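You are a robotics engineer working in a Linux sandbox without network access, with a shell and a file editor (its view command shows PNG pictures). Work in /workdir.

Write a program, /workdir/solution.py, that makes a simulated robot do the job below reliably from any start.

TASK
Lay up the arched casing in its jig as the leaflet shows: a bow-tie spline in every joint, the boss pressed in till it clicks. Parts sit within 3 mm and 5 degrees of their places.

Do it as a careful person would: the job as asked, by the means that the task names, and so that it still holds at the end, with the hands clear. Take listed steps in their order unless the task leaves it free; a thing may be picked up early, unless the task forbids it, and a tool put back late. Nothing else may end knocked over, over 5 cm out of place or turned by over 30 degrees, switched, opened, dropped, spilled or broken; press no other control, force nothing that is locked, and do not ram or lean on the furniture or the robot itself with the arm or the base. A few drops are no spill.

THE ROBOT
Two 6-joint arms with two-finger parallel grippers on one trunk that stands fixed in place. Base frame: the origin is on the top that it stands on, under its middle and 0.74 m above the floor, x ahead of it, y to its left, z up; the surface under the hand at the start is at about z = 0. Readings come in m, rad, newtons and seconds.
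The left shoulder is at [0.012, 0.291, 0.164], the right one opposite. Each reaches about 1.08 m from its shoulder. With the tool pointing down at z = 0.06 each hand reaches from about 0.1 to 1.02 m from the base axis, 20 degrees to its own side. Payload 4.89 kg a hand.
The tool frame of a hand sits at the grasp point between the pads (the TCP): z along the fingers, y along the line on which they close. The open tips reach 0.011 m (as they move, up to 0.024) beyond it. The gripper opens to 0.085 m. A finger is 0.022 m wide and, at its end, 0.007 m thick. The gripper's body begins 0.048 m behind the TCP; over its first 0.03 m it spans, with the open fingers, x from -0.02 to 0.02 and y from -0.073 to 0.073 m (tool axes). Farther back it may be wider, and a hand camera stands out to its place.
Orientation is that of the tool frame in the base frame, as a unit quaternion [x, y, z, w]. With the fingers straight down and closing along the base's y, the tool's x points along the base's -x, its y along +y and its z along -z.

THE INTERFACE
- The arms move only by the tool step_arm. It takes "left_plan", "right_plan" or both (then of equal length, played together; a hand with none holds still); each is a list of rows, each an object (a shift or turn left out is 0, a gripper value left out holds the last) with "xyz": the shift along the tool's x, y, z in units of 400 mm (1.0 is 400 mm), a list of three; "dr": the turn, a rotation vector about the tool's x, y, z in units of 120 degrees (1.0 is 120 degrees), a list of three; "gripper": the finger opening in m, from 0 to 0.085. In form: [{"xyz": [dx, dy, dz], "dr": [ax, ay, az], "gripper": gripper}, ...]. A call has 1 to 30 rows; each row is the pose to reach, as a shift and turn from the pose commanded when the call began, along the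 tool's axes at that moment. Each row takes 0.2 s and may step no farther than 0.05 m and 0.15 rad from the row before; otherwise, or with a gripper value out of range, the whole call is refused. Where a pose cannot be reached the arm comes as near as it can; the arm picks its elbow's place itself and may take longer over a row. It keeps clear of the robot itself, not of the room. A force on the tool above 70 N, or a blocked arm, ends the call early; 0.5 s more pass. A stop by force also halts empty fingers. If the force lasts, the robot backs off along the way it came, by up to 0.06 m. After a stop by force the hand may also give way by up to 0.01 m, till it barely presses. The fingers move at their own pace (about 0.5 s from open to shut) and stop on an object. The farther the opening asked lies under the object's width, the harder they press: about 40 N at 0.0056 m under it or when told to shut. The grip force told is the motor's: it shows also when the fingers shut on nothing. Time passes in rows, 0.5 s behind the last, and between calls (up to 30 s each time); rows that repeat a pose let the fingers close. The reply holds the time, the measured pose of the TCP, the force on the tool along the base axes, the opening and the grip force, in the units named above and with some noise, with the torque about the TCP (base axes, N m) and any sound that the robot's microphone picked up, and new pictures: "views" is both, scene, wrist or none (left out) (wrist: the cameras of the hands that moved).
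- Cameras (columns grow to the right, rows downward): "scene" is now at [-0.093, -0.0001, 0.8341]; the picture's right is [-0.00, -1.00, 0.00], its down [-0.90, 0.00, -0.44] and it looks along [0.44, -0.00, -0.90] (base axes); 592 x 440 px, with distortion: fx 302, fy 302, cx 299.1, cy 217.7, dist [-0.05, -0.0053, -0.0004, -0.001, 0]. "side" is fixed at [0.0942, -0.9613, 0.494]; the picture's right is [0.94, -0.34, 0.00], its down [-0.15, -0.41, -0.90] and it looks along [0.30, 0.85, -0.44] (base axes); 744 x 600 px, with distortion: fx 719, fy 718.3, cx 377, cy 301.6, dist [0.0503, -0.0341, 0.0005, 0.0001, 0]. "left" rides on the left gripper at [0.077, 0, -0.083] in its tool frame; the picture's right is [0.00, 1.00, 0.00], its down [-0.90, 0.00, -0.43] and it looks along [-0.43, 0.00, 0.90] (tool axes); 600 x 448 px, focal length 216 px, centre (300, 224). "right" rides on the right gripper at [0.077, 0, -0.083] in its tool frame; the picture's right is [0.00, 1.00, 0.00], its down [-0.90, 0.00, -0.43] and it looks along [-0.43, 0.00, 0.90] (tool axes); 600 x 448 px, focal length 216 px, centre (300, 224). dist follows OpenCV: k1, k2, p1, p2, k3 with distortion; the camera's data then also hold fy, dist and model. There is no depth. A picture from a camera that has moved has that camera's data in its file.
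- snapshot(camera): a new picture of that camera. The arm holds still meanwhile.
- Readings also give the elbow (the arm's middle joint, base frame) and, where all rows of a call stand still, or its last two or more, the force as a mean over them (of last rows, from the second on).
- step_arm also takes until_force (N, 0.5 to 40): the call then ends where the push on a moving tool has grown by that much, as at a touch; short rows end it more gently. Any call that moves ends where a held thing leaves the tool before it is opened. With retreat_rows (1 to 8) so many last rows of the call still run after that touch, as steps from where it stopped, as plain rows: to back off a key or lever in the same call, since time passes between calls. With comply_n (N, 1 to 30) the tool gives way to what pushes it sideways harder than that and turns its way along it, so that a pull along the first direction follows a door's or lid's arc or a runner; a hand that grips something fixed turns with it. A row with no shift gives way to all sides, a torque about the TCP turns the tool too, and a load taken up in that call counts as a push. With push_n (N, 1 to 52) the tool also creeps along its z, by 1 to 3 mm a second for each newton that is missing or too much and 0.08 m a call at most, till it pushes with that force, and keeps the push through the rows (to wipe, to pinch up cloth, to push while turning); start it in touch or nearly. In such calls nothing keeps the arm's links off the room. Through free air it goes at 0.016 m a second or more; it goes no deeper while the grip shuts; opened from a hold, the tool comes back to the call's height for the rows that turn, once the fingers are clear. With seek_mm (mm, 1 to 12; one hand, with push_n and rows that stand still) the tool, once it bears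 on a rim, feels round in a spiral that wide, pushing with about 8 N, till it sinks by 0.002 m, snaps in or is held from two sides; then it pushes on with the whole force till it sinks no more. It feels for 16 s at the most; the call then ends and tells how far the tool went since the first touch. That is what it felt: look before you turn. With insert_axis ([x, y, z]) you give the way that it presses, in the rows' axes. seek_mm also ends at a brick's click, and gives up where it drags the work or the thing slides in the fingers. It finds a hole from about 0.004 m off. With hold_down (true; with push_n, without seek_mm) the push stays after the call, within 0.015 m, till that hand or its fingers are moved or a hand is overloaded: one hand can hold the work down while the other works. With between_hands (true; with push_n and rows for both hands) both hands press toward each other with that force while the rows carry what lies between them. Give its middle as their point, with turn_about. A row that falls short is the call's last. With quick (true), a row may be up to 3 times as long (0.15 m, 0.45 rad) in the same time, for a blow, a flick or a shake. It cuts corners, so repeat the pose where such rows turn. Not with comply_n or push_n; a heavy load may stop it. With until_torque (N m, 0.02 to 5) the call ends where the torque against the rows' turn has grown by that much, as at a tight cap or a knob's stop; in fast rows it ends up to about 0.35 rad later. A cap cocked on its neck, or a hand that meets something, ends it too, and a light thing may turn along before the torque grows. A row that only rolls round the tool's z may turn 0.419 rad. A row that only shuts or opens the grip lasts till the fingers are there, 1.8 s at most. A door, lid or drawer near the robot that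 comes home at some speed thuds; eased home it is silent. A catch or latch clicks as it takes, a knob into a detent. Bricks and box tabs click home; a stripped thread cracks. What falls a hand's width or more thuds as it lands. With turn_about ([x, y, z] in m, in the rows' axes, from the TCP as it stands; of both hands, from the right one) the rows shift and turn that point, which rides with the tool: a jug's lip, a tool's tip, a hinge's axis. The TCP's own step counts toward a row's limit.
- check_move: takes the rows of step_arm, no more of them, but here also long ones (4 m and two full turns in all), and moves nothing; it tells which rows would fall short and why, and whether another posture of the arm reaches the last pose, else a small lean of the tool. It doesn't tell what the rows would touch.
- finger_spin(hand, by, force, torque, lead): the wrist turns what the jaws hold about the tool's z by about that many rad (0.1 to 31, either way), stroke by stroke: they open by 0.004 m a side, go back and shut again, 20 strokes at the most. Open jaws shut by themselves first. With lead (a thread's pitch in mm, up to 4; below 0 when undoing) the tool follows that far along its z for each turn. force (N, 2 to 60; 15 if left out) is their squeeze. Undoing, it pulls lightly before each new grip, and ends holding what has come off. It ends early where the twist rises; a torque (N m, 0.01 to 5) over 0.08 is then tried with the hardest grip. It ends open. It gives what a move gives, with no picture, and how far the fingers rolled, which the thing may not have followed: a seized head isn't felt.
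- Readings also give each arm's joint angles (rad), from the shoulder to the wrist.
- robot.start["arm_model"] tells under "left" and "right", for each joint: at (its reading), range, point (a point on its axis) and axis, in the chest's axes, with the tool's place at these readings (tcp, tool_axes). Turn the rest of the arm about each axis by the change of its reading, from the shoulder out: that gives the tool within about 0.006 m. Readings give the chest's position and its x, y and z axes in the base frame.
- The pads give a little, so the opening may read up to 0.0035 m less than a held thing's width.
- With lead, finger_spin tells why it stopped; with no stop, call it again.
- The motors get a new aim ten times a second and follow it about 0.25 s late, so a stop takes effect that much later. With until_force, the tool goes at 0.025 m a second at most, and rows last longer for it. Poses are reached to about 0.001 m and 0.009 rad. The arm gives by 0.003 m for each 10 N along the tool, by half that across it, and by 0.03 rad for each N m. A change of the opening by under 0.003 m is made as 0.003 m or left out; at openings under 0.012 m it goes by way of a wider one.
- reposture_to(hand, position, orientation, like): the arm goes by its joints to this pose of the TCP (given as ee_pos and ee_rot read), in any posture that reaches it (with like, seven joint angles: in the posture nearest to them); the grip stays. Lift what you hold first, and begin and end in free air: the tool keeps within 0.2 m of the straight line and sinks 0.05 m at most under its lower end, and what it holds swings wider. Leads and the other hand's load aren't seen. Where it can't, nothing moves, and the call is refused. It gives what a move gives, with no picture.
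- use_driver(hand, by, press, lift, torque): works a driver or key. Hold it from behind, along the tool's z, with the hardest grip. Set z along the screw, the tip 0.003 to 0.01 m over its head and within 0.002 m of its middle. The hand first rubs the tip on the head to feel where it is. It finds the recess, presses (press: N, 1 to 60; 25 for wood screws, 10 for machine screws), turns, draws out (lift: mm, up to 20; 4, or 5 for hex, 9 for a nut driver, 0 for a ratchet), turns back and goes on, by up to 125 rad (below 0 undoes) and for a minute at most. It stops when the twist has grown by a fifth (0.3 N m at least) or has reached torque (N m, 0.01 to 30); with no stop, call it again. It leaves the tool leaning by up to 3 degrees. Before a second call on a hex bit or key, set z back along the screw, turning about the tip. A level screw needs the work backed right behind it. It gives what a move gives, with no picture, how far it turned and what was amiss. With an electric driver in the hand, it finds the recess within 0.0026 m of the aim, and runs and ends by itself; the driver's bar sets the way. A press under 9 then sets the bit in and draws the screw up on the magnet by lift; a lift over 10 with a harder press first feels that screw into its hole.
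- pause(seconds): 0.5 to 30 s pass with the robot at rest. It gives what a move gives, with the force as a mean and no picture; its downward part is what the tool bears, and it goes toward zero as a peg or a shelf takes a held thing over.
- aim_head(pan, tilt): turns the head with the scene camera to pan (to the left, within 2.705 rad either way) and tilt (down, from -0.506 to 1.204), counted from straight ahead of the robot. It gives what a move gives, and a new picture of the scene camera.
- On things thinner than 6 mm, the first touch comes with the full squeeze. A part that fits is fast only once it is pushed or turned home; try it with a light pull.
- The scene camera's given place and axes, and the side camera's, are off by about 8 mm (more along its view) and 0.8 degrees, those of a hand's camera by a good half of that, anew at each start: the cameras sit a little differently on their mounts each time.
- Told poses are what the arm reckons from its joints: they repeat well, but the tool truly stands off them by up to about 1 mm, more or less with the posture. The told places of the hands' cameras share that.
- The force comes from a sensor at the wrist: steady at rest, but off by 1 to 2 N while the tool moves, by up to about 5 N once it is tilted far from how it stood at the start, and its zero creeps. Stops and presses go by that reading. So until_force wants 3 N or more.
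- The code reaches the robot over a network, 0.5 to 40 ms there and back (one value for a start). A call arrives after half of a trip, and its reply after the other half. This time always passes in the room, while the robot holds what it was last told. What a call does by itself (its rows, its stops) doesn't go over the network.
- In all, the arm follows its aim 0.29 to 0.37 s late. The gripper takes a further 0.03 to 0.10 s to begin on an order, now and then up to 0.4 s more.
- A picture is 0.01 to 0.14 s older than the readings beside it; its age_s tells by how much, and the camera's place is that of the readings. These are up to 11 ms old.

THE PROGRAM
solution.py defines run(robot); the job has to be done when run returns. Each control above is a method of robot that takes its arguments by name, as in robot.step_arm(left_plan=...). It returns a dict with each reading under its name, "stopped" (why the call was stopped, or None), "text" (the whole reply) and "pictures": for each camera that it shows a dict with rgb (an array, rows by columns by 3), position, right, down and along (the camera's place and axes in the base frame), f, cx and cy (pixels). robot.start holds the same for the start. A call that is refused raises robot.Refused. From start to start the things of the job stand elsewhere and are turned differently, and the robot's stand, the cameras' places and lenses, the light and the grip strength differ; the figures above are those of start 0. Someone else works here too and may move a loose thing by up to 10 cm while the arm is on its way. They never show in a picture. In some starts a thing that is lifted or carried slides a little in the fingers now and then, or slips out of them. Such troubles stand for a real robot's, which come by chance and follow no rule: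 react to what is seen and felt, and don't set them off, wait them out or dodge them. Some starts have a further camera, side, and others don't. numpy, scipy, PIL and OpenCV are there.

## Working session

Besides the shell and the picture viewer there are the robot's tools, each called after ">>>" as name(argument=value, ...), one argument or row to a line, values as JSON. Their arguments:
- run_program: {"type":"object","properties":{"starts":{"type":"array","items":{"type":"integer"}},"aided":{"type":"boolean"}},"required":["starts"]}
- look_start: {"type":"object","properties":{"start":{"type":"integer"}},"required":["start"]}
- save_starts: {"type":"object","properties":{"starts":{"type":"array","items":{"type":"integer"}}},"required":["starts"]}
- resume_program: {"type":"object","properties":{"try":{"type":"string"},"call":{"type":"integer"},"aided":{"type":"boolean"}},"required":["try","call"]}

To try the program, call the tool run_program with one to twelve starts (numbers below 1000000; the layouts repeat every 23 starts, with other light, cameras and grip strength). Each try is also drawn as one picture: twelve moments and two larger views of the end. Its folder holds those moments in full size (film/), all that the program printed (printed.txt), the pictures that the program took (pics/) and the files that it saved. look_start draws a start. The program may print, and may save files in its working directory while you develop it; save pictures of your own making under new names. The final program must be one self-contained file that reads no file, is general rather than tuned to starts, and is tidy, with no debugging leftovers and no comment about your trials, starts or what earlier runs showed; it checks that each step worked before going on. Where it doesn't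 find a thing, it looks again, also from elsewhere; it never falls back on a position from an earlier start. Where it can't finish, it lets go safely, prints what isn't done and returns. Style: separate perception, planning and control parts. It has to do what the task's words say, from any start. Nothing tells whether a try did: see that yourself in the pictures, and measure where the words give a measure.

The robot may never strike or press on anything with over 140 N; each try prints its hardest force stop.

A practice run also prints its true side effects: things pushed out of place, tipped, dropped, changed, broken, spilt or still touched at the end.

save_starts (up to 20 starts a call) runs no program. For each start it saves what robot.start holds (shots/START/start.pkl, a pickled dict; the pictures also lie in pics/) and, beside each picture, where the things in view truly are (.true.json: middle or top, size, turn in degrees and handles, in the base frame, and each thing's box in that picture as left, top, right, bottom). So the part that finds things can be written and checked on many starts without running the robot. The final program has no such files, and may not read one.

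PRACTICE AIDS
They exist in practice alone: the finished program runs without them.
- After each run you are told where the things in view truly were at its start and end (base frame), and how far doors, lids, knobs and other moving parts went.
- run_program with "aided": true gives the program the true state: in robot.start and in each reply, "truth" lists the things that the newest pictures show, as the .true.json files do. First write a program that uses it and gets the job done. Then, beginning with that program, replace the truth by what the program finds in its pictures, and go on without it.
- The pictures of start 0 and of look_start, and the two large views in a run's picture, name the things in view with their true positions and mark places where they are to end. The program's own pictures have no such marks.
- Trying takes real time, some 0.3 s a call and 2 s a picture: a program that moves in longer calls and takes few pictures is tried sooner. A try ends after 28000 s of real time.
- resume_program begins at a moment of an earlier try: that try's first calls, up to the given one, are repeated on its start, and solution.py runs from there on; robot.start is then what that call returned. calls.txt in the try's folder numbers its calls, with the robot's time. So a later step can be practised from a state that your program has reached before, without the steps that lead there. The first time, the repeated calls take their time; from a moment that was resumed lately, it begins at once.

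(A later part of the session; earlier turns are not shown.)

```bash
cd /workdir && cat src/40_world.py src/90_dev.py
```

```text
class World:
    """What is known of the table: the jig, the leaflet, the parts, and where parts may still hide."""

    def __init__(self, table, jig, leaflet):
        self.table, self.jig, self.leaflet = table, jig, leaflet
        self.slots, self.loose, self.strays = make_slots(), [], []
        self.blue = {}
        (near, right), (far, left) = table.min(0), table.max(0)
        spots = np.array(list(itertools.product(np.arange(near, far, 0.01), np.arange(right, left, 0.01))))
        self.spots = at_height(spots[[cv2.pointPolygonTest(table, tuple(spot), True) > 0.02 for spot in spots]], 0)
        self.doubt = np.ones(len(self.spots))
        self.bare = np.zeros(len(self.spots), bool)

    def placed(self):
        return [slot.part for slot in self.slots if slot.part]

    def things(self, without=None):
        return [thing for thing in [self.jig] + self.placed() + self.loose if thing is not without]

    def lacking(self):
        """The shapes of which fewer are known than the job needs."""
        return [shape for shape in PART_SHAPES if sum(part.shape is shape for part in self.loose)
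                < sum(slot.shape is shape and not slot.part for slot in self.slots)]

    def same_part(self, part):
        """A part as it is known now, turned like its earlier record; None unless it was just seen there from close by."""
        for other in self.loose:
            if other.shape is part.shape and other.seen_from < CLOSE_VIEW and norm(other.middle - part.middle) < 0.012:
                other.pose = min((other.pose @ flat(yaw=turn) for turn in part.shape.turns),
                                 key=lambda pose: norm(turn_between(pose, part.pose)))
                if norm(turn_between(other.pose, part.pose)) < 20 * DEG:
                    return other
        return None

    def hidden(self, view):
        """The pixels in which the bare table cannot show."""
        fixtures = [block for thing in [self.jig, self.leaflet] + self.placed() for block in thing.blocks]
        off_table = view.outline([block(self.table, 0, 0)]) == 0
        return view.covered | off_table | grown(view.outline(fixtures), 2)

    def signed_map(self, view, camera):
        """Per pixel: +1 for wood on the table, -1 for the bare table, 0 for unknown."""
        blue = view.table_warmth()
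        if blue is not None:
            self.blue.setdefault(camera, []).append(blue)
        if camera not in self.blue:
            return np.zeros_like(view.warmth)
        signed = np.clip((view.warmth - np.median(self.blue[camera]) - 0.25) / 0.1, -1, 1)
        return (signed * ~self.hidden(view)).astype(np.float32)

    def unexplained(self, view, signed, slack):
        known = view.outline([corners for part in self.loose for corners in part.blocks])
        return signed * ~grown(known, slack)

    def read_overview(self, view):
        """Renew from a head picture where unknown parts may lie."""
        signed = self.unexplained(view, self.signed_map(view, "scene"), 6)
        wood, blue = (cv2.blur((sign * signed > 0.3).astype(np.float32), (7, 7)) for sign in (1, -1))
        pixels = view.project(self.spots)
        self.bare = view.sample(blue, pixels, 0) > 0.97
        self.doubt = np.where(view.sample(wood, pixels, 0) > 0.1, 10, np.where(self.bare, 0.02, 1.0))
        for thing in self.things() + [self.leaflet]:
            self.doubt[footprint_distance(thing, self.spots) < 0.005] = 0

    def read_close_view(self, view, hand):
        """Follow the known parts in a hand's picture, and add those that are new."""
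        signed = self.signed_map(view, hand)
        for part in list(self.loose):
            self._follow(view, signed, part)
        self.strays = []
        waiting = blobs_of(self.unexplained(view, signed, 3) > 0.3, 40)
        while waiting:
            blob = waiting.pop(0)
            patch = view.on_plane(np.argwhere(blob)[:, ::-1], 0.012)
            extent = np.ptp(patch, axis=0).max()
            if not 0.012 < extent < 0.3 or not in_good_sight(view.eye, patch.mean(0)):
                continue
            part = self._identify(view, signed, blob, [shape for shape in PART_SHAPES if shape.radius < extent])
            if part:
                self.loose = [other for other in self.loose if norm(other.middle - part.middle) > 0.018] + [part]
                waiting += blobs_of(blob & (self.unexplained(view, signed, 3) > 0.3), 60)
            elif np.median(signed[blob]) > 0.9:
                self.strays.append(block(cv2.convexHull(patch[:, :2].astype(np.float32))[:, 0], 0, HEAD_TOP))
        seen = view.sample(signed, view.project(self.spots), 0) * in_good_sight(view.eye, self.spots)
        self.bare |= seen < -0.5
        self.doubt[seen < -0.5] *= 0.01
        self.doubt[seen > 0] *= 0.5
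        for part in self.loose:
            self.doubt[footprint_distance(part, self.spots) < 0.01] = 0

    def register(self, view, slot):
        """Where the jig appears to stand from this view, judged near a slot by its edges and the parts in it."""
        pivot = flat(*(self.jig.pose @ slot.pose)[:3, 3])
        move, support = fit_group(view, [self.jig] + self.placed(), self.loose, pivot,
                                  [0.001, 0.001, 0.0005, 0.0015, 0.0015, 0.003], 0.002)
        return move if support > 0.3 else None

    def goal_for(self, view, slot, carried):
        """Where a part has to go as this view has it: its slot, shifted to suit the parts that it joins."""
        move = self.register(view, slot)
        if move is None:
            return None
        place = move @ self.jig.pose @ slot.pose
        others = [Thing(thing.shape, move @ thing.pose) for thing in self.things()] + [carried]
        shifts = []
        for mate in slot.mates:
            if mate.part:
                guess = Thing(mate.shape, move @ mate.part.pose)
                pose, support = fit_thing(view, guess, others, level_spread(0.0003, 0.004), 0.0015)
                joint = slot.pose if slot.shape is not SEGMENT else blend(slot.pose, mate.pose, 0.7)
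                if support > 0.3:
                    mate.part.pose = inv(move) @ pose
                seen = inv(place) @ move @ mate.part.pose @ inv(mate.pose) @ joint
                shifts.append(seen[:3, 3] - (inv(slot.pose) @ joint)[:3, 3])
        shift = np.mean(shifts, 0) if shifts else np.zeros(3)
        if slot.shape is SEGMENT:
            return place @ flat(shift[0], 0, 0, -shift[0] / MIDDLE)
        return place @ flat(*shift[:2])

    def inspect(self, view, slot, guess):
        """The part near a slot as this view shows it, or None; and whether it sits there properly."""
        move = self.register(view, slot)
        if move is None:
            return None, False
        others = [Thing(thing.shape, move @ thing.pose) for thing in self.things(slot.part)]
        place = min((self.jig.pose @ slot.pose @ flat(yaw=turn) for turn in slot.shape.turns),
                    key=lambda pose: norm(turn_between(pose, guess)))
        pose, support = fit_thing(view, Thing(slot.shape, move @ place), others,
                                  [0.001, 0.001, 0.0005, 0.01, 0.01, 0.02], 0.003)
        if support < 0.35:
            return None, False
        part = Thing(slot.shape, inv(move) @ pose, norm(pose[:3, 3] - view.eye))
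        error = inv(self.jig.pose @ slot.pose) @ part.pose
        askew = min(norm(turn_between(flat(yaw=turn), error)) for turn in slot.shape.turns)
        return part, norm(error[:3, 3]) < 0.002 and (askew < 3 * DEG or slot.shape is BOSS)

    def _follow(self, view, signed, part):
        """Measure a known part anew if this picture allows it, and forget it if it is no longer there."""
        judged, ground, _ = silhouette_check(view, signed, part)
        if judged < 0.6 or not in_good_sight(view.eye, part.middle):
            gone = judged > 0.3 and ground > 0.8
        elif norm(part.middle - view.eye) > max(1.2 * part.seen_from, CLOSE_VIEW):
            gone = ground > 0.45
        else:
            self.loose.remove(part)
            alike = [shape for shape in PART_SHAPES if 0.6 < shape.radius / part.shape.radius < 1.6]
            found = self._identify(view, signed, view.outline(part.blocks) > 0, alike, part)
            if found or (judged < 0.85 and ground < 0.15):
                self.loose.append(found or part)
            return
        if gone:
            self.loose.remove(part)

    def _identify(self, view, signed, blob, shapes, expected=None):
        """The part that best explains a blob, if any does."""
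        signed = self.unexplained(view, signed, 1)
        guesses = sorted(((score, shape, pose) for shape in shapes
                          for score, pose in silhouette_guesses(view, signed, blob, shape, 0, shape.radius / 25)[:4]),
                         key=lambda guess: -guess[0])
        parts = [Thing(shape, pose) for score, shape, pose in guesses[:6] if score > max(0.5, guesses[0][0] - 0.15)]
        best, best_mark = None, 0.45
        for part in parts + ([Thing(expected.shape, expected.pose)] if expected else []):
            part.pose, support = fit_thing(view, part, self.things(), level_spread(0.004, 0.12), 0.005)
            part.seen_from = norm(part.middle - view.eye)
            judged, ground, clutter = silhouette_check(view, signed, part)
            mark = support - 2 * ground - 0.5 * clutter - 0.12 * (part.pose[2, 2] < 0.9)
            plain = judged > 0.5 if expected else judged > 0.65 and clutter < 0.15 + 3 * part.shape.radius
            if mark > best_mark and plain and blob[view.outline(part.blocks) > 0].any():
                best, best_mark = part, mark
        return best


CLOSE_VIEW = 0.25


def in_good_sight(eye, points):
    """Whether points on the table are near enough, and seen steeply enough, to tell parts apart."""
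    rays = eye - points
    return (norm(rays, axis=-1) < 0.5) & (unit(rays)[..., 2] > 0.55)


def footprint_distance(thing, points):
    """How far points are from a thing's bounding box, seen from above."""
    local = apply(inv(thing.pose), points * [1, 1, 0] + thing.middle * UP)
    return norm(local - np.clip(local, thing.shape.low, thing.shape.high), axis=1)




# ---------------------------------------------------------------- development recorder (not in the final file)
import pickle, sys, time, traceback
np.set_printoptions(precision=1, suppress=True, linewidth=200)
_LOG, _CALLS, _LINES = [], [0], []


def _say(*a):
    line = ' '.join(str(x) for x in (f'#{_CALLS[0]}',) + a)
    _LINES.append(line)
    if _ECHO[0]: print(line, flush=True)
_ECHO = [False]


def _pose(T):
    return f"({T[0,3]*1000:.1f},{T[1,3]*1000:.1f},{T[2,3]*1000:.1f} yaw{np.degrees(np.arctan2(T[1,0],T[0,0])):.1f} tilt{np.degrees(np.arccos(np.clip(abs(T[2,2]),0,1))):.1f})"


def _d(a, b):
    return f"{(inv(a) @ b)[:3,3]*1000}mm {np.degrees(turn_between(a, b))}deg"


class _Rec:
    def __init__(s, r):
        s.r, s.start, s.Refused = r, r.start, r.Refused
        _LOG.append(('start', {}, s._strip(r.start)))

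    @staticmethod
    def _strip(rep):
        out = dict(rep)
        out['pictures'] = {c: dict(p, rgb=cv2.imencode('.png', np.ascontiguousarray(p['rgb']))[1]) for c, p in (rep.get('pictures') or {}).items()}
        return out

    def __getattr__(s, name):
        def call(**kw):
            _CALLS[0] += 1
            rep = getattr(s.r, name)(**kw)
            if not _ECHO[0]: _LOG.append((name, kw, s._strip(rep)))
            extra = [l for l in rep['text'].split('\n') if l and not l.startswith(('left_', 'right_', 'chest', 'head', 'clock', 'right joints', 'left joints'))]
            if name == 'step_arm' and (extra or rep['stopped']) or name == 'check_move' and 'short' in rep['text']:
                h = 'left' if 'left_plan' in kw else 'right'
                _say('   ', name, {k: v for k, v in kw.items() if 'plan' not in k and k != 'insert_axis'}, [e.replace('the force on the tool changed by as much as was asked', 'TOUCH').split('; the commanded')[0] for e in extra], rep.get(h + '_ee_pos'), rep.get(h + '_ft_force'), rep.get(h + '_finger_gap'))
            return rep
        return call


def _spy(owner, name, show, before=None):
    f = owner[name] if isinstance(owner, dict) else getattr(owner, name)
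    def g(*a, **k):
        if before: _say(before(*a, **k))
        r = f(*a, **k)
        t = show and show(r, *a, **k)
        if t: _say(t)
        return r
    if isinstance(owner, dict): owner[name] = g
    else: setattr(owner, name, g)


_G = globals()
_spy(_G, 'calibrate', lambda r, v, m, j, s, reaches: reaches[0] < 6 and f"calibrate n{len(v)} {_d(np.eye(4), r[0])} jig {_pose(r[1])} support {r[2]:.2f}")
_spy(_G, 'measure_hold', lambda r, v, t, s, h, w: f"  hold {'NONE' if r is None else _d(h, r)}")
_spy(World, 'goal_for', lambda r, w, v, s, c: f"  goal {'NONE' if r is None else _d(w.jig.pose @ s.pose, r)}")
_spy(World, 'inspect', lambda r, w, v, s, g: f"  inspect {s.name} {'NONE' if r[0] is None else _d(w.jig.pose @ s.pose, r[0].pose)} {r[1]}")
_spy(Job, 'look', lambda r, j: f"  look {j.hand} {len(j.world.loose)} known, lacking {[s.name for s in j.world.lacking()]} strays {len(j.world.strays)}")
_spy(Job, 'take', lambda r, j, p, c: f"  took {'NO' if r is None else _d(c.hold, r)} gap {j.driver.gap(c.hand)}", lambda j, p, c: f"take {p.shape.name} {_pose(p.pose)} {c.hand} w{c.width} cost {c.cost:.1f} tool {_pose(p.pose @ c.hold)} -> {_pose(c.goal)}")
_spy(Job, 'insert', lambda r, j, s, g, h: f"  insert {r} {_d(g, j.driver.tool(j.hand) @ inv(h))} F {j.driver.reading[j.hand + '_ft_force']}")
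_spy(Job, 'fill', None, lambda j, s: f"== {s.name} t={j.driver.reading['clock']}")
_spy(Job, 'travel', lambda r, *a, **k: not r and '  TRAVEL FAILED')
_spy(Job, 'find_again', None, lambda j, s: f"FIND AGAIN {s.name}")
_run = run


def run(robot):
    t0 = time.time()
    try:
        _run(_Rec(robot))
    except Exception:
        _say(traceback.format_exc()); print(traceback.format_exc()[-1200:])
    finally:
        if not _ECHO[0]:
            pickle.dump(_LOG, open('calls.pkl', 'wb'))
            open('log.txt', 'w').write('\n'.join(_LINES) + '\n')
            print(_CALLS[0], 'calls', round(time.time() - t0), 's real', round(time.process_time()), 's cpu')
```

```bash
cd /workdir && cat src/50_plan.py
```

```text
# ======================================================================================================
# Planning: free space, paths, viewpoints, and ways to pick a part up and put it down
# ======================================================================================================

PARKED = np.array([-2.85, 0.36, 0.32, 0.0, np.pi / 2, 0.0])
ROBOT_MARGIN = 0.04
STANDOFF = 0.06
RELEASE = 0.003
OWN_PAIRS = np.array([(a, b) for a in range(4, 12) for b in range(3)] + [(8, 3), (9, 3)]).T
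MAST_LINK, MAST_RADIUS = np.array([[-0.08, 0, 0.1], [-0.13, 0, 0.85]]), 0.04


def segment_distance(a, b):
    """Least distances between line segments, given as arrays that end in (2 ends, 3 coordinates)."""
    u, v, w = a[..., 1, :] - a[..., 0, :], b[..., 1, :] - b[..., 0, :], a[..., 0, :] - b[..., 0, :]
    uu, uv, vv, uw, vw = ((p * q).sum(-1) for p, q in ((u, u), (u, v), (v, v), (u, w), (v, w)))
    s = np.clip((uv * vw - vv * uw) / np.maximum(uu * vv - uv ** 2, 1e-12), 0, 1)
    t = np.clip((uv * s + vw) / np.maximum(vv, 1e-12), 0, 1)
    s = np.clip((uv * t - uw) / np.maximum(uu, 1e-12), 0, 1)
    return norm(w + s[..., None] * u - t[..., None] * v, axis=-1)


def surface_points(low, high, spacing):
    """Points spread over the faces of a box."""
    axes = [np.linspace(a, b, int(abs(b - a) / spacing) + 2) for a, b in zip(low, high)]
    points = np.stack(np.meshgrid(*axes), -1).reshape(-1, 3)
    return points[(np.isclose(points, low) | np.isclose(points, high)).any(1)]


@functools.lru_cache(maxsize=None)
def gripper_points(gap, spacing):
    points = []
    for k, corners in enumerate(gripper_boxes(gap)):
        margin = 0 if k < 4 else 0.003
        points.append(surface_points(corners.min(0) - margin, corners.max(0) + margin, spacing * (1 + min(k // 2, 2))))
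    return np.vstack(points)


class HeightMap:
    """How high things stand over each cell of the table and its surroundings."""
    CORNER, EXTENT = np.array([-0.6, -1.1]), np.array([1.7, 2.2])

    def __init__(self, cell, heights=None):
        self.cell = cell
        self.heights = np.zeros((self.EXTENT / cell).astype(int)[::-1], np.float32) if heights is None else heights

    def add(self, corners, margin=0.0):
        outline = (corners[:, None, :2] + arc(margin, 0, 2 * np.pi, 8)).reshape(-1, 2)
        cells = (outline - self.CORNER) / self.cell
        left, top = np.maximum(cells.min(0).astype(int) - 1, 0)
        right, bottom = np.maximum(cells.max(0).astype(int) + 2, 0)
        region = self.heights[top:bottom, left:right]
        if region.size:
            patch = np.zeros_like(region)
            fill(patch, cells - (left, top), float(corners[:, 2].max() + margin))
            np.maximum(region, patch, out=region)

    def widened(self, margin, least):
        factor = round(0.005 / self.cell)
        heights = cv2.dilate(self.heights, np.ones((factor, factor), np.uint8))[::factor, ::factor]
        disc = cv2.getStructuringElement(cv2.MORPH_ELLIPSE, (2 * round(margin / 0.005) + 1,) * 2)
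        return HeightMap(0.005, np.maximum(cv2.dilate(heights, disc) + 0.7 * margin, least))

    def clears(self, points):
        """For each batch of points, whether all of them are above the map."""
        cells = np.nan_to_num((points[..., :2] - self.CORNER) / self.cell + 0.5).astype(int)
        cells = np.clip(cells, 0, np.array(self.heights.shape[::-1]) - 1)
        return (points[..., 2] > self.heights[cells[..., 1], cells[..., 0]] + 0.001).all(-1)


def sampled(hand, stops):
    """Postures through the stops, two to a row of the controller; None if some are out of reach."""
    postures = [stops[0][None]]
    for a, b in zip(stops, stops[1:]):
        arm = Arm(hand, np.linspace(a, b, 13))
        if not arm.reachable[1:].all():
            return None
        steps = inv(arm.tools[:-1]) @ arm.tools[1:]
        turns = np.arccos(np.clip((np.trace(steps, axis1=1, axis2=2) - 2) / 2, -1, 1))
        rows = np.ceil(12 * max(norm(steps[:, :3, 3], axis=1).max() / 0.045, turns.max() / 0.135,
                                np.abs(np.diff(arm.joints, axis=0)).max() / 0.2, 1e-3))
        postures.append(np.linspace(a, b, 2 * int(rows) + 1)[1:])
    return np.vstack(postures)


class Space:
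    """Where one arm may go while the other stands still.

    target: a part that the fingers may come close to; away: a part to leave out because it is carried.
    """

    def __init__(self, world, hand, target=None, away=None, other_posture=PARKED):
        self.hand = hand
        self.other = Arm(HANDS[hand == "right"], other_posture)
        self.tight = HeightMap(0.001)
        self.tight.heights += 0.12
        fill(self.tight.heights, (widened_table(world.table) - HeightMap.CORNER) / 0.001, 0.0)
        self.tight.add(box((world.table[:, 0].max() + 0.05, -1.1, 0), (1.1, 1.1, 0.6)))
        for thing in world.things(away):
            for corners in thing.blocks:
                self.tight.add(corners, 0.003 if thing in world.loose and thing is not target else 0)
        for corners in world.strays:
            self.tight.add(corners)
        for corners in MAST_FOOT + [block(arm_foot(h)[:2] + arc(0.076, 0, 2 * np.pi, 16), 0, 0.06) for h in HANDS]:
            self.tight.add(corners, 0.005)
        depth, height = LEAFLET.corners[1, 1:]
        for share in np.linspace(0, 0.95, 20):
            step = box((LEAFLET.low[0], share * depth, 0), (*LEAFLET.high[:2], (share + 0.05) * height))
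            self.tight.add(apply(world.leaflet.pose, step), 0.008)
        self.wide, self.for_links = self.tight.widened(0.02, 0.036), self.tight.widened(0.055, 0.05)

    def robot_room(self, arm):
        """By how much each posture keeps more than the controller's margin from the robot itself."""
        a, b = OWN_PAIRS
        own = segment_distance(arm.links[:, a], arm.links[:, b]) - Arm.RADII[a] - Arm.RADII[b]
        fixed, radii = np.vstack([self.other.links[0, :4], MAST_LINK[None]]), np.r_[Arm.RADII[:4], MAST_RADIUS]
        if abs(self.other.joints[0, 0] - PARKED[0]) > 0.01:
            fixed, radii = np.vstack([fixed, self.other.links[0, 4:]]), np.r_[radii, Arm.RADII[4:]]
        foreign = segment_distance(arm.links[:, 2:, None], fixed) - Arm.RADII[2:, None] - radii
        return np.minimum(own.min(1), foreign.min((1, 2))) - ROBOT_MARGIN

    def room(self, postures, gap, roomy=False, load=None):
        """The room to the robot itself at each posture; -1 if out of reach or too near something else."""
        arm = Arm(self.hand, postures, gap)
        room = np.where(arm.reachable, self.robot_room(arm), -1)
        links = arm.links[:, 2:7, :1] + np.linspace(0.25, 1, 6)[:, None] * np.diff(arm.links[:, 2:7], axis=2)
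        room[~self.for_links.clears(links.reshape(len(room), -1, 3) - 0.015 * UP)] = -1
        points = gripper_points(round(gap, 4), 0.012 if roomy else 0.004)
        points = points if load is None else np.vstack([points, load])
        left = np.flatnonzero(room > -0.02)
        room[left[~(self.wide if roomy else self.tight).clears(apply(arm.tools[left], points))]] = -1
        return room

    def room_along(self, tools, ways, gap):
        """The least room on the straight ways out from some tool poses."""
        room = np.ones(len(tools))
        for share in (0, 1, 0.15, 0.35, 0.65):
            left = np.flatnonzero(room > -0.02)
            if len(left):
                postures = posture_for(self.hand, moved(tools[left], share * STANDOFF * ways[left]))
                room[left] = np.minimum(room[left], self.room(postures, gap))
        return room

    def path(self, start, end, gap, load=None):
        """Tool poses that lead from one posture to another, by the simplest free way; None if there is none."""
        ends = Arm(self.hand, [start, end], gap)
        allowed = min(0.0, self.robot_room(ends).min() - 0.003)
        for stops in self._detours(start, end):
            postures = sampled(self.hand, [start, *stops, end])
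            if postures is None:
                continue
            tools = Arm(self.hand, postures).tools
            near = (norm(apply(tools, np.eye(3)[:1] * 0.1)[:, None, 0] - apply(ends.tools, np.eye(3)[:1] * 0.1)[:, 0],
                         axis=2) < 0.07).any(1)
            if near.all() or (self.room(postures[~near], gap, True, load) > 0.004).all():
                if (self.room(postures[near][1:], gap, False, load) > allowed).all():
                    return list(tools[2::2])
        return None

    @staticmethod
    def _detours(start, end):
        def lifted(posture, height, reach=None):
            return np.r_[posture[0], reach or posture[1], max(posture[2], height), posture[3:]]

        yield []
        for height in (0.11, 0.15, 0.22, 0.3, 0.4):
            yield [lifted(start, height), lifted(end, height)]
            for reach in (0.36, 0.5):
                yield [lifted(start, height, reach), lifted(end, height, reach)]
                yield [lifted(start, height), lifted(start, height, reach), lifted(end, height, reach), lifted(end, height)]
        random = np.random.default_rng(0)
        for spread in np.linspace(0.3, 1.2, 120):
            scale = spread * np.array([0.3, 0.1, 0.1, 0.4, 0.4, 0.3])
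            yield [posture + scale * (random.normal(size=6) + [0, 0, 1.2, 0, 0, 0]) for posture in (start, end)]


def widened_table(table):
    return table + 0.08 * unit(table - table.mean(0))


def aimed(target, yaw, tilt, distance):
    """The tool pose whose camera sees a point from a distance, above the fingers in its picture."""
    tool = flat(yaw=yaw) @ rigid(turn=(0, np.pi + tilt, 0))
    sight = tool[:3, :3] @ [-np.sin(0.2), 0, np.cos(0.2)]
    return moved(tool, target - distance * sight - tool[:3, :3] @ CAMERA_IN_TOOL[:3, 3])


def viewpoints(space, targets, distances, tilts):
    """The free postures, and their tool poses, from which the hand's camera sees one of the targets."""
    tools = np.array([aimed(target, yaw, tilt, distance) for target in targets for distance in distances
                      for tilt in tilts for yaw in np.arange(12) * np.pi / 6])
    postures = posture_for(space.hand, tools)
    free = space.room(postures, WIDEST, True) > 0.01
    return postures[free], tools[free]


def calibration_postures(space, jig):
    """Postures that show the jig from two distances, with the hand turned as many ways as it can be."""
    chosen = []
    targets = apply(jig.pose, np.array([[x, 0.06, JIG_TOP] for x in (-0.08, 0, 0.08)]))
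    for k, roll in enumerate((-2.6, -1.3, 0.0, 1.3, 2.6)):
        postures, tools = viewpoints(space, targets, [(0.19, 0.29)[k % 2]], [0, -0.3])
        if len(postures):
            off_centre = norm(apply(tools, CAMERA_IN_TOOL[None, :3, 3])[:, 0, :2] - jig.middle[:2], axis=1)
            chosen.append(postures[np.argmin(np.abs(postures[:, 5] - roll) + 5 * off_centre)])
    return chosen


def search_views(space, world):
    """Postures for the next look for missing parts, best first, each with its worth and the spots it shows."""
    weights = world.doubt / world.doubt.sum()
    random = np.random.default_rng(len(world.loose))
    targets = world.spots[random.choice(len(weights), 14, p=weights)]
    samples = world.spots[random.choice(len(weights), 250, p=weights)]
    postures, tools = viewpoints(space, targets, [0.3], [0, 0.5, -0.5])

    def shown(posture, tool, spots):
        camera = tool @ CAMERA_IN_TOOL
        local = apply(inv(camera), spots)
        rays = np.stack([spots, np.broadcast_to(camera[:3, 3], spots.shape)], 1)
        links = np.vstack([Arm(space.hand, posture).links[0, :3], space.other.links[0, :3]])
        framed = (np.abs(local[:, 0]) < 1.15 * local[:, 2]) & (np.abs(local[:, 1] + 0.35 * local[:, 2]) < 0.45 * local[:, 2])
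        return framed & in_good_sight(camera[:3, 3], spots) & (segment_distance(rays[:, None], links) > 0.1).all(1)

    worth = np.array([shown(posture, tool, samples).mean() for posture, tool in zip(postures, tools)])
    return [(worth[k], postures[k], shown(postures[k], tools[k], world.spots)) for k in np.argsort(-worth)[:5]]


# A way to move a part: the tool's pose in the part's frame, where the part goes, and the fingers' openings.
Carry = namedtuple("Carry", "cost hand hold goal width opening")
TILTS = np.array([0, 10, -10, 20, -20, 30, -30, 38, -38, 45, -45, 52, -52, 60, -60]) * DEG
TIGHTEST = -0.006


def way_out(tools):
    """The direction in which the tool leaves a part: between straight up and back along itself."""
    return unit(UP - tools[..., :3, 2])


def holds(part, upright, floor):
    """All the ways to take a part so that the fingertips clear the table now, and a floor once it stands as upright.

    Yields each grip with the tool's poses in the part's frame and their leans from the vertical.
    """
    for grip in part.shape.grips:
        closing = np.array([np.cos(grip.angle), np.sin(grip.angle), 0])
        if max(abs(pose[2, :3] @ closing) for pose in (part.pose, upright)) > 0.2:
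            continue
        down = unit(closing * (part.pose[2, :3] @ closing) - part.pose[2, :3])
        tools, leans = [], []
        for y, tilt in itertools.product((closing, -closing), TILTS):
            z = np.cos(tilt) * down + np.sin(tilt) * np.cross(y, down)
            x = np.cross(y, z)
            sink = [-pose[2, :3] @ z for pose in (part.pose, upright)]
            if min(sink) < 0.45:
                continue
            depth = min((pose[2] @ np.r_[grip.centre, 1] - PAD_HALF_WIDTH * abs(pose[2, :3] @ x) - level) / rate
                        for pose, level, rate in zip((part.pose, upright), (lowest_point(part) + 0.003, floor), sink))
            if depth > -0.0045:
                tool = np.eye(4)
                tool[:3] = np.c_[x, y, z, grip.centre + (min(depth, 0.01) - tip_reach(grip.width)) * z]
                tools.append(tool)
                leans.append(np.arccos(min(*sink, 1)))
        if tools:
            yield grip, np.array(tools), np.array(leans)


def lowest_point(thing):
    return np.vstack(thing.blocks)[:, 2].min()


def picks(space, part, upright, floor):
    """The holds that the arm can reach, as carries without a goal yet."""
    found = []
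    for grip, tools, leans in holds(part, upright, floor):
        at = part.pose @ tools
        for spare, penalty in ((0.013, 0), (0.006, 1)):
            opening = min(grip.width + spare, WIDEST)
            room = space.room_along(at, way_out(at), opening)
            found += [Carry(grip.cost + penalty + 6 * lean + squeeze_cost(r), space.hand, tool, None, grip.width, opening)
                      for tool, lean, r in zip(tools, leans, room) if r > TIGHTEST]
            tools, leans, at = (values[room <= TIGHTEST] for values in (tools, leans, at))
    return sorted(found, key=lambda carry: carry.cost)


def squeeze_cost(room):
    return 400 * max(0.0, 0.008 - room)


def with_goals(space, carries, goals, goal_costs):
    """The carries that can end at one of the goals, cheapest first."""
    found = []
    for carry in carries:
        tools = goals @ carry.hold
        room = space.room_along(tools, way_out(tools), carry.width + RELEASE)
        reach = norm(tools[:, :3, 3] - arm_foot(space.hand), axis=1)
        found += [carry._replace(cost=carry.cost + cost + squeeze_cost(r) + 10 * max(0, far - 0.7), goal=goal)
                  for goal, cost, r, far in zip(goals, goal_costs, room, reach) if r > TIGHTEST]
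    return sorted(found, key=lambda carry: carry.cost)


def carries_to_slot(world, hand, part, slot):
    """Ways for a hand to take a part straight to its place in the jig."""
    place = world.jig.pose @ slot.pose
    floor = place[2, 3] + part.shape.sunk + (-0.0015 if part.shape is BOSS else 0.0025)
    if part.shape is BOSS:
        place = moved(place, 0.0035 * UP)
        floor += 0.0035
    if part.pose[2, 2] < 0.95:
        return []
    options = picks(Space(world, hand, target=part), part, place, floor)[:16]
    goals = np.array([place @ flat(yaw=turn) for turn in part.shape.turns])
    return with_goals(Space(world, hand, away=part), options, goals, np.zeros(len(goals))) if options else []


def free_spots(world, part):
    """Bare places on the table with room round them for a part and the fingers, handiest first."""
    spots = world.spots[world.bare]
    room = np.min([footprint_distance(thing, spots) for thing in world.things(part) + [world.leaflet]]
                  + [norm(spots - corners.mean(0) * [1, 1, 0], axis=1) - 0.03 for corners in world.strays]
                  + [norm(spots, axis=1) - 0.14, [cv2.pointPolygonTest(world.table, tuple(s[:2]), True) for s in spots]], 0)
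    room -= part.shape.radius
    reach = np.min([norm(spots - arm_foot(hand), axis=1) for hand in HANDS], 0)
    cost = 8 * norm(spots - part.middle, axis=1) + 60 * np.maximum(0, 0.05 - room) + 40 * np.maximum(0, 0.33 - reach)
    cost[(room < 0.015) | (reach < 0.2)] = np.inf
    chosen = []
    while len(chosen) < 14 and np.isfinite(cost.min(initial=np.inf)):
        best = cost.argmin()
        chosen.append((spots[best], cost[best]))
        cost[norm(spots - spots[best], axis=1) < 0.05] = np.inf
    return chosen


def staging_goals(world, part):
    """Upright poses for a part at the free spots, and what each costs."""
    spots = free_spots(world, part)
    yaws = np.arange(12) * np.pi / 6
    goals = [flat(spot[0], spot[1], 0, yaw) for spot, _ in spots for yaw in yaws]
    return np.array(goals).reshape(-1, 4, 4), np.repeat([cost for _, cost in spots], len(yaws))


def carries_to_table(world, hand, part):
    """Ways for a hand to stand a part upright on a free spot of the table."""
    options = picks(Space(world, hand, target=part), part, np.eye(4), 0.003)[:8]
    goals, costs = staging_goals(world, part)
    return with_goals(Space(world, hand, away=part), options, goals, costs) if options and len(goals) else []


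def pressing_poses(space, point):
    """Tool poses that put the shut fingertips on a point from above, best first."""
    leans = np.repeat([0, 0.15, -0.15], 12)
    tools = np.array([flat(*point, k * np.pi / 6) @ rigid(turn=(0, np.pi + lean, 0)) @ flat(z=-tip_reach(0))
                      for k, lean in enumerate(leans)])
    tools = moved(tools, PAD_HALF_WIDTH * np.abs(leans)[:, None] * UP)
    room = space.room_along(moved(tools, 0.003 * UP), way_out(tools), 0)
    costs = 6 * np.abs(leans) + [squeeze_cost(r) for r in room]
    return [(costs[k], tools[k]) for k in np.argsort(costs) if room[k] > TIGHTEST]


def alike(a, b):
    return norm(a[:3, 3] - b[:3, 3]) < 0.006 and norm(turn_between(a, b)) < 4 * DEG


def settled_hold(before, planned):
    """The hold after the fingers have shut: they centre and square the part, but do not move it along the pads."""
    slip = inv(planned) @ before
    return planned @ rigid(slip[:3, 3] * [1, 0, 1], turn_between(np.eye(4), slip) * [0, 1, 0])
```

```bash
cd /workdir && cat src/60_control.py src/70_job.py
```

```text
# ======================================================================================================
# Control: turning poses into the robot's rows
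# ======================================================================================================

class Driver:
    """Moves the hands through given tool poses and keeps track of what they were last told."""
    SHIFT_UNIT, TURN_UNIT, ROWS_PER_CALL = 0.4, 120 * DEG, 20

    def __init__(self, robot):
        self.robot, self.reading = robot, robot.start
        self.told = {hand: self.tool(hand) for hand in HANDS}

    def tool(self, hand):
        return rigid(self.reading[f"{hand}_ee_pos"], Rotation.from_quat(self.reading[f"{hand}_ee_rot"]).as_rotvec())

    def posture(self, hand):
        return posture_for(hand, self.tool(hand))

    def gap(self, hand):
        return float(np.clip(self.reading[f"{hand}_finger_gap"], 0, WIDEST))

    def picture(self, camera):
        return self.robot.snapshot(camera=camera)["pictures"][camera]

    def aim_head(self, pan, tilt):
        return self.robot.aim_head(pan=pan, tilt=tilt)["pictures"]["scene"]

    def _rows(self, hand, tools, gap=None):
        rows = [{"xyz": (np.round((inv(self.told[hand]) @ tool)[:3, 3], 4) / self.SHIFT_UNIT).tolist(),
                 "dr": (turn_between(self.told[hand], tool) / self.TURN_UNIT).tolist()} for tool in tools]
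        return rows if gap is None else [dict(row, gripper=float(gap)) for row in rows]

    def first_unreachable(self, hand, tools):
        """The index of the first of these poses that the controller would not reach, or None."""
        text = self.robot.check_move(**{f"{hand}_plan": self._rows(hand, tools)})["text"]
        short = re.search(r"fall short: rows? (\d+)", text)
        return int(short.group(1)) - 1 if short else None

    def follow(self, hand, tools, gap=None, **options):
        """Go through the poses, one row each; True if the last was reached without a stop."""
        steps = [self.told[hand]]
        for tool in tools:
            steps += self._between(steps[-1], tool, 0.049)
        for first in range(1, len(steps), self.ROWS_PER_CALL):
            part = steps[first:first + self.ROWS_PER_CALL]
            self.reading = self.robot.step_arm(**{f"{hand}_plan": self._rows(hand, part, gap)}, **options)
            tool = self.tool(hand)
            arrived = norm(tool[:3, 3] - part[-1][:3, 3]) < 0.004 and norm(turn_between(tool, part[-1])) < 0.04
            if self.reading["stopped"] or not arrived or "push_n" in options:
                self.told[hand] = tool
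                return False
            self.told[hand] = blend(part[-1], tool, 0.25)
        return True

    @staticmethod
    def _between(start, end, step):
        rows = int(max(norm(end[:3, 3] - start[:3, 3]) / step, norm(turn_between(start, end)) / 0.148)) + 1
        return [blend(start, end, (k + 1) / rows) for k in range(rows)]

    def line(self, hand, goals, step=0.02, **options):
        """Go straight from pose to pose, at a step per row."""
        tools = [self.told[hand]]
        for goal in goals:
            tools += self._between(tools[-1], goal, step)
        return self.follow(hand, tools[1:], **options)

    def align(self, hand, goal):
        """Go to a nearby pose, and correct what the arm misses it by."""
        self.line(hand, [goal])
        for _ in range(3):
            miss = goal[:3, 3] - self.tool(hand)[:3, 3]
            if norm(miss[:2]) < 0.0004 or norm(miss) > 0.004:
                break
            self.follow(hand, [moved(self.told[hand], 0.7 * miss)])

    def fingers(self, hand, gap):
        self.follow(hand, [self.told[hand]], gap)
        return self.gap(hand)

    def press(self, hand, force, rows=4, **options):
        """Push straight down with a force; returns what the robot says about it."""
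        down = (-self.told[hand][2, :3]).tolist()
        self.follow(hand, [self.told[hand]] * rows, push_n=force, insert_axis=down, **options)
        return self.reading["text"]


# ======================================================================================================
# The job
# ======================================================================================================

class Stuck(Exception):
    """The job cannot go on."""


class Job:
    HEAD_AIMS = ((0.0, 1.11), (0.3, 1.0), (-0.3, 1.0), (0.0, 0.85))
    TRIES_PER_SLOT = 5

    def __init__(self, robot):
        self.driver = Driver(robot)
        self.mounts = {camera: np.eye(4) for camera in HANDS + ("scene",)}
        self.world, self.hand, self.refused = None, None, []

    # ---- looking -------------------------------------------------------------------------------------

    def view(self, camera, picture=None, arms=None):
        blocks = [block for arm in arms or self.arms() for block in robot_blocks(arm, camera)]
        return View(picture or self.driver.picture(camera), self.mounts[camera], blocks + MAST_FOOT + [MAST])

    def arms(self):
        return [Arm(hand, self.driver.posture(hand), self.driver.gap(hand)) for hand in HANDS]

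    def look(self):
        """Take a picture with the working hand and bring the map up to date."""
        view = self.view(self.hand)
        self.world.read_close_view(view, self.hand)
        return view

    def find_workplace(self):
        """Find the table, the jig and the leaflet from the head, then measure the jig with both hands."""
        for pan, tilt in self.HEAD_AIMS:
            picture = self.driver.aim_head(pan, tilt)
            view = self.view("scene", picture)
            blue = view.table_warmth()
            table = None if blue is None else find_table(view, blue)
            jig, leaflet = (None if table is None else find(view, blue, table) for find in (find_jig, find_leaflet))
            if jig and leaflet:
                break
        else:
            raise Stuck("the jig or the leaflet was not found")
        self.world = World(table, jig, leaflet)
        arms = self.arms()
        shots = [(hand, shot) for hand in HANDS[::-1] for shot in self.calibrate_hand(hand)]
        for reaches in ((12, 8, 5, 3), (3, 2, 2)):
            self.mounts["scene"] = calibrate([view], self.mounts["scene"], self.world.jig, 1e-5, reaches)[0]
            view = self.view("scene", picture, arms)
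        self.world = World(find_table(view, blue), self.world.jig, find_leaflet(view, blue, table) or leaflet)
        self.world.read_overview(view)
        for hand, shot in shots:
            self.world.read_close_view(self.view(hand, *shot), hand)

    def calibrate_hand(self, hand):
        """Learn how a hand's camera sits on its mount; returns the pictures taken for it."""
        self.use(hand)
        shots = []
        for posture in calibration_postures(Space(self.world, hand), self.world.jig):
            if self.travel(posture, WIDEST):
                shots.append((self.driver.picture(hand), self.arms()))
        for reaches in ((20, 14, 10, 6, 4), (4, 3, 2, 2)):
            views = [self.view(hand, *shot) for shot in shots]
            self.mounts[hand], self.world.jig.pose, support = calibrate(views, self.mounts[hand], self.world.jig, 0.02, reaches)
        if len(shots) < 3 or support < 0.45:
            raise Stuck(f"the {hand} hand's camera does not make out the jig")
        return shots

    def search(self, shapes, looks=14):
        """Look round with the hands till enough parts of these shapes are known."""
        for _ in range(looks):
            if not set(shapes) & set(self.world.lacking()):
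                return True
            options = [(worth * (1 if hand == self.hand else 0.5), hand, posture, shown) for hand in HANDS
                       for worth, posture, shown in search_views(Space(self.world, hand), self.world)]
            for _, hand, posture, shown in sorted(options, key=lambda option: -option[0]):
                self.use(hand)
                if self.travel(posture, WIDEST):
                    self.look()
                    self.world.doubt[shown] *= 0.4
                    break
        return not set(shapes) & set(self.world.lacking())

    def find_again(self, shape):
        """Search anew for a part that is not where it was, starting from the head's overview."""
        for _ in range(2):
            self.use(None)
            self.world.read_overview(self.view("scene"))
            if self.search([shape], 8):
                return

    # ---- moving about --------------------------------------------------------------------------------

    def withdraw_from_start(self):
        """Raise both hands above everything, and fold the arms away."""
        for hand in HANDS:
            start = self.driver.posture(hand)
            raised = np.r_[start[:2], max(start[2], 0.33), start[3:]]
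            folded = np.r_[start[0], PARKED[1], 0.38, PARKED[3:5], start[5]]
            self.driver.follow(hand, Arm(hand, sampled(hand, [start, raised, folded, PARKED])).tools[2::2], WIDEST)

    def use(self, hand):
        """Make a hand the working one, parking the other."""
        if self.hand not in (None, hand) and not self.travel(PARKED, WIDEST):
            raise Stuck(f"the {self.hand} arm cannot get out of the way")
        self.hand = hand

    def travel(self, posture, gap, load=None):
        """Bring the working hand to a posture through free space; load: the points of a part that it carries."""
        for _ in range(3):
            path = Space(self.world, self.hand).path(self.driver.posture(self.hand), posture, gap, load)
            if path and self.driver.follow(self.hand, path + path[-1:], gap if load is None else None):
                return True
            if load is not None and not self.holding():
                return False
            tool = self.driver.told[self.hand]
            self.driver.line(self.hand, [moved(tool, 0.03 * way_out(tool))], until_force=15)
        return False

    def hover(self, tool, gap, load=None):
        return self.travel(posture_for(self.hand, moved(tool, STANDOFF * way_out(tool))), gap, load)

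    def back_off(self, distance=STANDOFF):
        tool = self.driver.told[self.hand]
        clear = moved(tool, 0.012 * UP)
        self.driver.line(self.hand, [blend(tool, clear, 0.5), moved(tool, distance * way_out(tool))] * 1, 0.015)

    def holding(self):
        return self.driver.gap(self.hand) > 0.008

    # ---- handling parts ------------------------------------------------------------------------------

    def choose(self, parts, planner):
        """The cheapest carry for any of the parts that has not been refused before, with its part."""
        best = None
        for part, hand in itertools.product(parts, HANDS):
            for carry in planner(hand, part):
                tools = (part.pose @ carry.hold, carry.goal @ carry.hold)
                if not any(hand == other and alike(tool, pose) for other, pose in self.refused for tool in tools):
                    cost = carry.cost + 0.9 * (hand != self.hand) + 0.5 * norm(part.middle - self.driver.tool(hand)[:3, 3])
                    if best is None or cost < best[0]:
                        best = cost, part, carry
                    break
        return best and best[1:]

    def take(self, part, carry):
        """Look at a part from close by, grip it and lift it; returns the tool's pose in its frame, or None."""
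        driver, hand = self.driver, carry.hand
        self.use(hand)
        if not self.hover(part.pose @ carry.hold, carry.opening):
            self.refused.append((hand, part.pose @ carry.hold))
            return None
        self.look()
        seen = self.world.same_part(part)
        if seen is None:
            return None
        tool = seen.pose @ carry.hold
        if Space(self.world, hand, target=seen).room_along(tool[None], way_out(tool)[None], carry.opening)[0] < TIGHTEST - 0.002:
            return None
        if driver.first_unreachable(hand, [moved(tool, 0.03 * way_out(tool)), tool]) is not None:
            self.refused.append((hand, tool))
            return None
        driver.line(hand, [moved(tool, 0.035 * way_out(tool))])
        if not driver.line(hand, [tool], until_force=8):
            self.back_off()
            return None
        gripped = driver.tool(hand)
        if abs(driver.fingers(hand, 0) - carry.width + 0.001) > 0.004:
            driver.fingers(hand, carry.opening)
            self.back_off()
            return None
        self.world.loose.remove(seen)
        self.back_off()
        return settled_hold(inv(seen.pose) @ gripped, carry.hold)

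    def let_go(self, carry, part):
        """Open the fingers as far as there is room, and leave the part."""
        tool = self.driver.told[self.hand]
        space = Space(self.world, self.hand, away=part)
        roomy = space.room_along(tool[None], way_out(tool)[None], carry.opening)[0] > TIGHTEST
        self.driver.fingers(self.hand, carry.opening if roomy else carry.width + RELEASE)
        self.back_off()

    def set_down(self, shape, carry, hold):
        """Stand the carried part on the free spot that is the carry's goal."""
        tool = carry.goal @ hold
        if not self.hover(tool, carry.width, apply(inv(hold), shape.corners)):
            return
        self.driver.line(self.hand, [moved(tool, 0.02 * way_out(tool))])
        self.driver.line(self.hand, [moved(tool, 0.003 * UP), moved(tool, -0.002 * UP)], until_force=5)
        part = Thing(shape, carry.goal)
        self.let_go(carry, None)
        self.world.loose.append(part)

    def seat(self, slot, carry, hold):
        """Put the carried part into its slot, and check that it sits there."""
        driver, hand, shape = self.driver, self.hand, slot.shape
        turn = inv(self.world.jig.pose @ slot.pose) @ carry.goal
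        turn[:3, 3] = 0
        for _ in range(3):
            if not self.hover(carry.goal @ hold, carry.width, apply(inv(hold), shape.corners)):
                return
            view, tool = self.view(hand), driver.tool(hand)
            hold = measure_hold(view, tool, shape, hold, carry.width)
            if hold is None:
                return
            goal = self.world.goal_for(view, slot, Thing(shape, tool @ inv(hold)))
            if goal is not None and self.insert(slot, goal, turn @ hold):
                guess = driver.tool(hand) @ inv(hold)
                self.let_go(carry, None)
                if shape is BOSS:
                    self.click_in(Thing(shape, guess))
                part, seated = self.world.inspect(self.view(hand), slot, guess)
                if seated:
                    part.pose = part.pose @ inv(turn)
                    slot.part = part
                elif part:
                    self.world.loose.append(part)
                return
            self.back_off()

    def insert(self, slot, goal, hold):
        """Lower a part into its place by feel; True if it went all the way."""
        driver, hand = self.driver, self.hand

        def at(outward, above):
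            return goal @ flat(0, outward, above) @ hold

        def left_to_go():
            return (driver.tool(hand) @ inv(hold))[2, 3] - goal[2, 3]

        entry = slot.shape.sunk + 0.0025
        if slot.shape is SEGMENT:
            driver.line(hand, [at(0.003, THICK + 0.005)])
            if not driver.line(hand, [at(0.003, entry), at(0, entry)], until_force=8):
                return False
        else:
            driver.line(hand, [at(0, entry + 0.012)])
        driver.align(hand, at(0, entry))
        short = 0.004 if slot.shape is BOSS else 0
        driver.line(hand, [at(0, short - 0.001)], 0.003, until_force=10)
        if left_to_go() > short + 0.0015:
            driver.press(hand, 12, seek_mm=3)
        return left_to_go() < short + 0.0025

    def click_in(self, boss):
        driver, hand = self.driver, self.hand
        top = apply(boss.pose, BOSS_TOP * UP[None])[0]
        tools = pressing_poses(Space(self.world, hand), top)
        tool = min(tools, key=lambda option: option[0] + 0.3 * norm(turn_between(option[1], driver.told[hand])))[1]
        driver.fingers(hand, 0)
        self.hover(tool, 0)
        driver.line(hand, [moved(tool, 0.012 * UP)])
        driver.align(hand, moved(tool, 0.004 * UP))
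        for force in (35, 50):
            if "snap" in driver.press(hand, force, 12):
                break
        self.back_off()

    def fill(self, slot):
        """Bring a part into a slot, by way of a free spot on the table if it cannot be taken there directly."""
        world = self.world
        for _ in range(self.TRIES_PER_SLOT):
            parts = [part for part in world.loose if part.shape is slot.shape]
            if not parts:
                self.find_again(slot.shape)
                continue
            direct = self.choose(parts, lambda hand, part: carries_to_slot(world, hand, part, slot))
            plan = direct or self.choose(parts, lambda hand, part: carries_to_table(world, hand, part))
            if not plan:
                raise Stuck(f"no part for the {slot.name} can be reached")
            part, carry = plan
            hold = self.take(part, carry)
            if hold is not None and direct:
                self.seat(slot, carry, hold)
            elif hold is not None:
                self.set_down(part.shape, carry, hold)
            if slot.part:
                return
        raise Stuck(f"the {slot.name} would not go in")

    def assemble(self):
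        self.withdraw_from_start()
        self.find_workplace()
        self.search(PART_SHAPES)
        for slot in self.world.slots:
            self.fill(slot)
        self.use(None)


def run(robot):
    job = Job(robot)
    try:
        job.assemble()
    except Stuck as reason:
        print(f"Not done: {reason}.")
```

```bash
cd /workdir && ls; ls runs 2>/dev/null | tail; cat dev/lg.sh; cat dev/rec.py dev/calls.py dev/hist.py; cat /tmp/collect.txt | tail -3; df -h /workdir | tail -1
```

```text
build.sh
dev
pics
runs
shots
solution.py
src
start0
view
010_start12
010_start13
010_start14
010_start15
010_start16
010_start5
010_start6
010_start7
010_start8
010_start9
#!/bin/bash
# lg.sh run start from to [width]
awk -v a=$3 -v b=$4 '{n=substr($1,2)+0; if (n>=a && n<=b) print}' /workdir/runs/$(printf %03d $1)_start$2/log.txt | sed 's/stopped in row/row/; s/the \(left\|right\) tool went since the first touch/went/; s/ tool (.*->/ ->/; s/it sank and bears again, or is held from two sides/SANK/; s/  */ /g' | cut -c1-${5:-190}
import pickle, cv2, numpy as np, glob
def folder(run):
    n, _, s = str(run).partition(':')
    return sorted(glob.glob(f'/workdir/runs/{int(n):03d}_' + (f'start{s}' if s else '*')))[0]
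def load(run): return pickle.load(open(folder(run) + '/calls.pkl', 'rb'))
def unpack(rep):
    out = dict(rep)
    out['pictures'] = {c: dict(p, rgb=cv2.imdecode(p['rgb'], cv2.IMREAD_UNCHANGED)) for c, p in rep['pictures'].items()}
    return out
import sys; sys.path.insert(0,'/workdir/dev')
from rec import *
log = load(sys.argv[1]); a, b = int(sys.argv[2]), int(sys.argv[3])
for k in range(a, min(b+1, len(log))):
    n, kw, r = log[k]
    h = 'left' if 'left_plan' in kw else 'right'
    extra = [l for l in r['text'].split('\n') if l and not l.startswith(('left_', 'right_', 'chest', 'head', 'clock', 'right joints', 'left joints'))]
    plan = kw.get(h + '_plan', [])
    print(k, n, {a: b for a, b in kw.items() if 'plan' not in a and a != 'insert_axis'}, len(plan), plan and np.round(np.array(plan[-1]['xyz']) * 400, 1), plan and plan[-1].get('gripper'), 't', r.get('clock'), r.get(h + '_ee_pos'), 'F', r.get(h + '_ft_force'), 'gap', r.get(h + '_finger_gap'), r.get(h + '_gripper_force'), [e[:int(sys.argv[4]) if len(sys.argv) > 4 else 90] for e in extra])
import sys
from rec import *
log=load(sys.argv[1]); a,b=int(sys.argv[2]),int(sys.argv[3]); prev=[]
for k in range(max(a-1,0),min(b+1,len(log))):
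    name,kw,r=log[k]; cur=[(t['name'].split()[-1],[int(round(c*1000)) for c in t['centre']],t['yaw'],t['tilt']) for t in r.get('truth') or []]
    h='left' if 'left_plan' in kw else 'right'
    ch=[c for c in cur if c not in prev]
    if k>=a: print(k,name,r.get(h+'_ee_pos') or '',r.get(h+'_finger_gap') or '',ch if len(ch)<5 else len(ch))
    prev=prev+cur if name=='snapshot' else (cur or prev)
/dev/vda        252G  2.8G   79G   4% /
```

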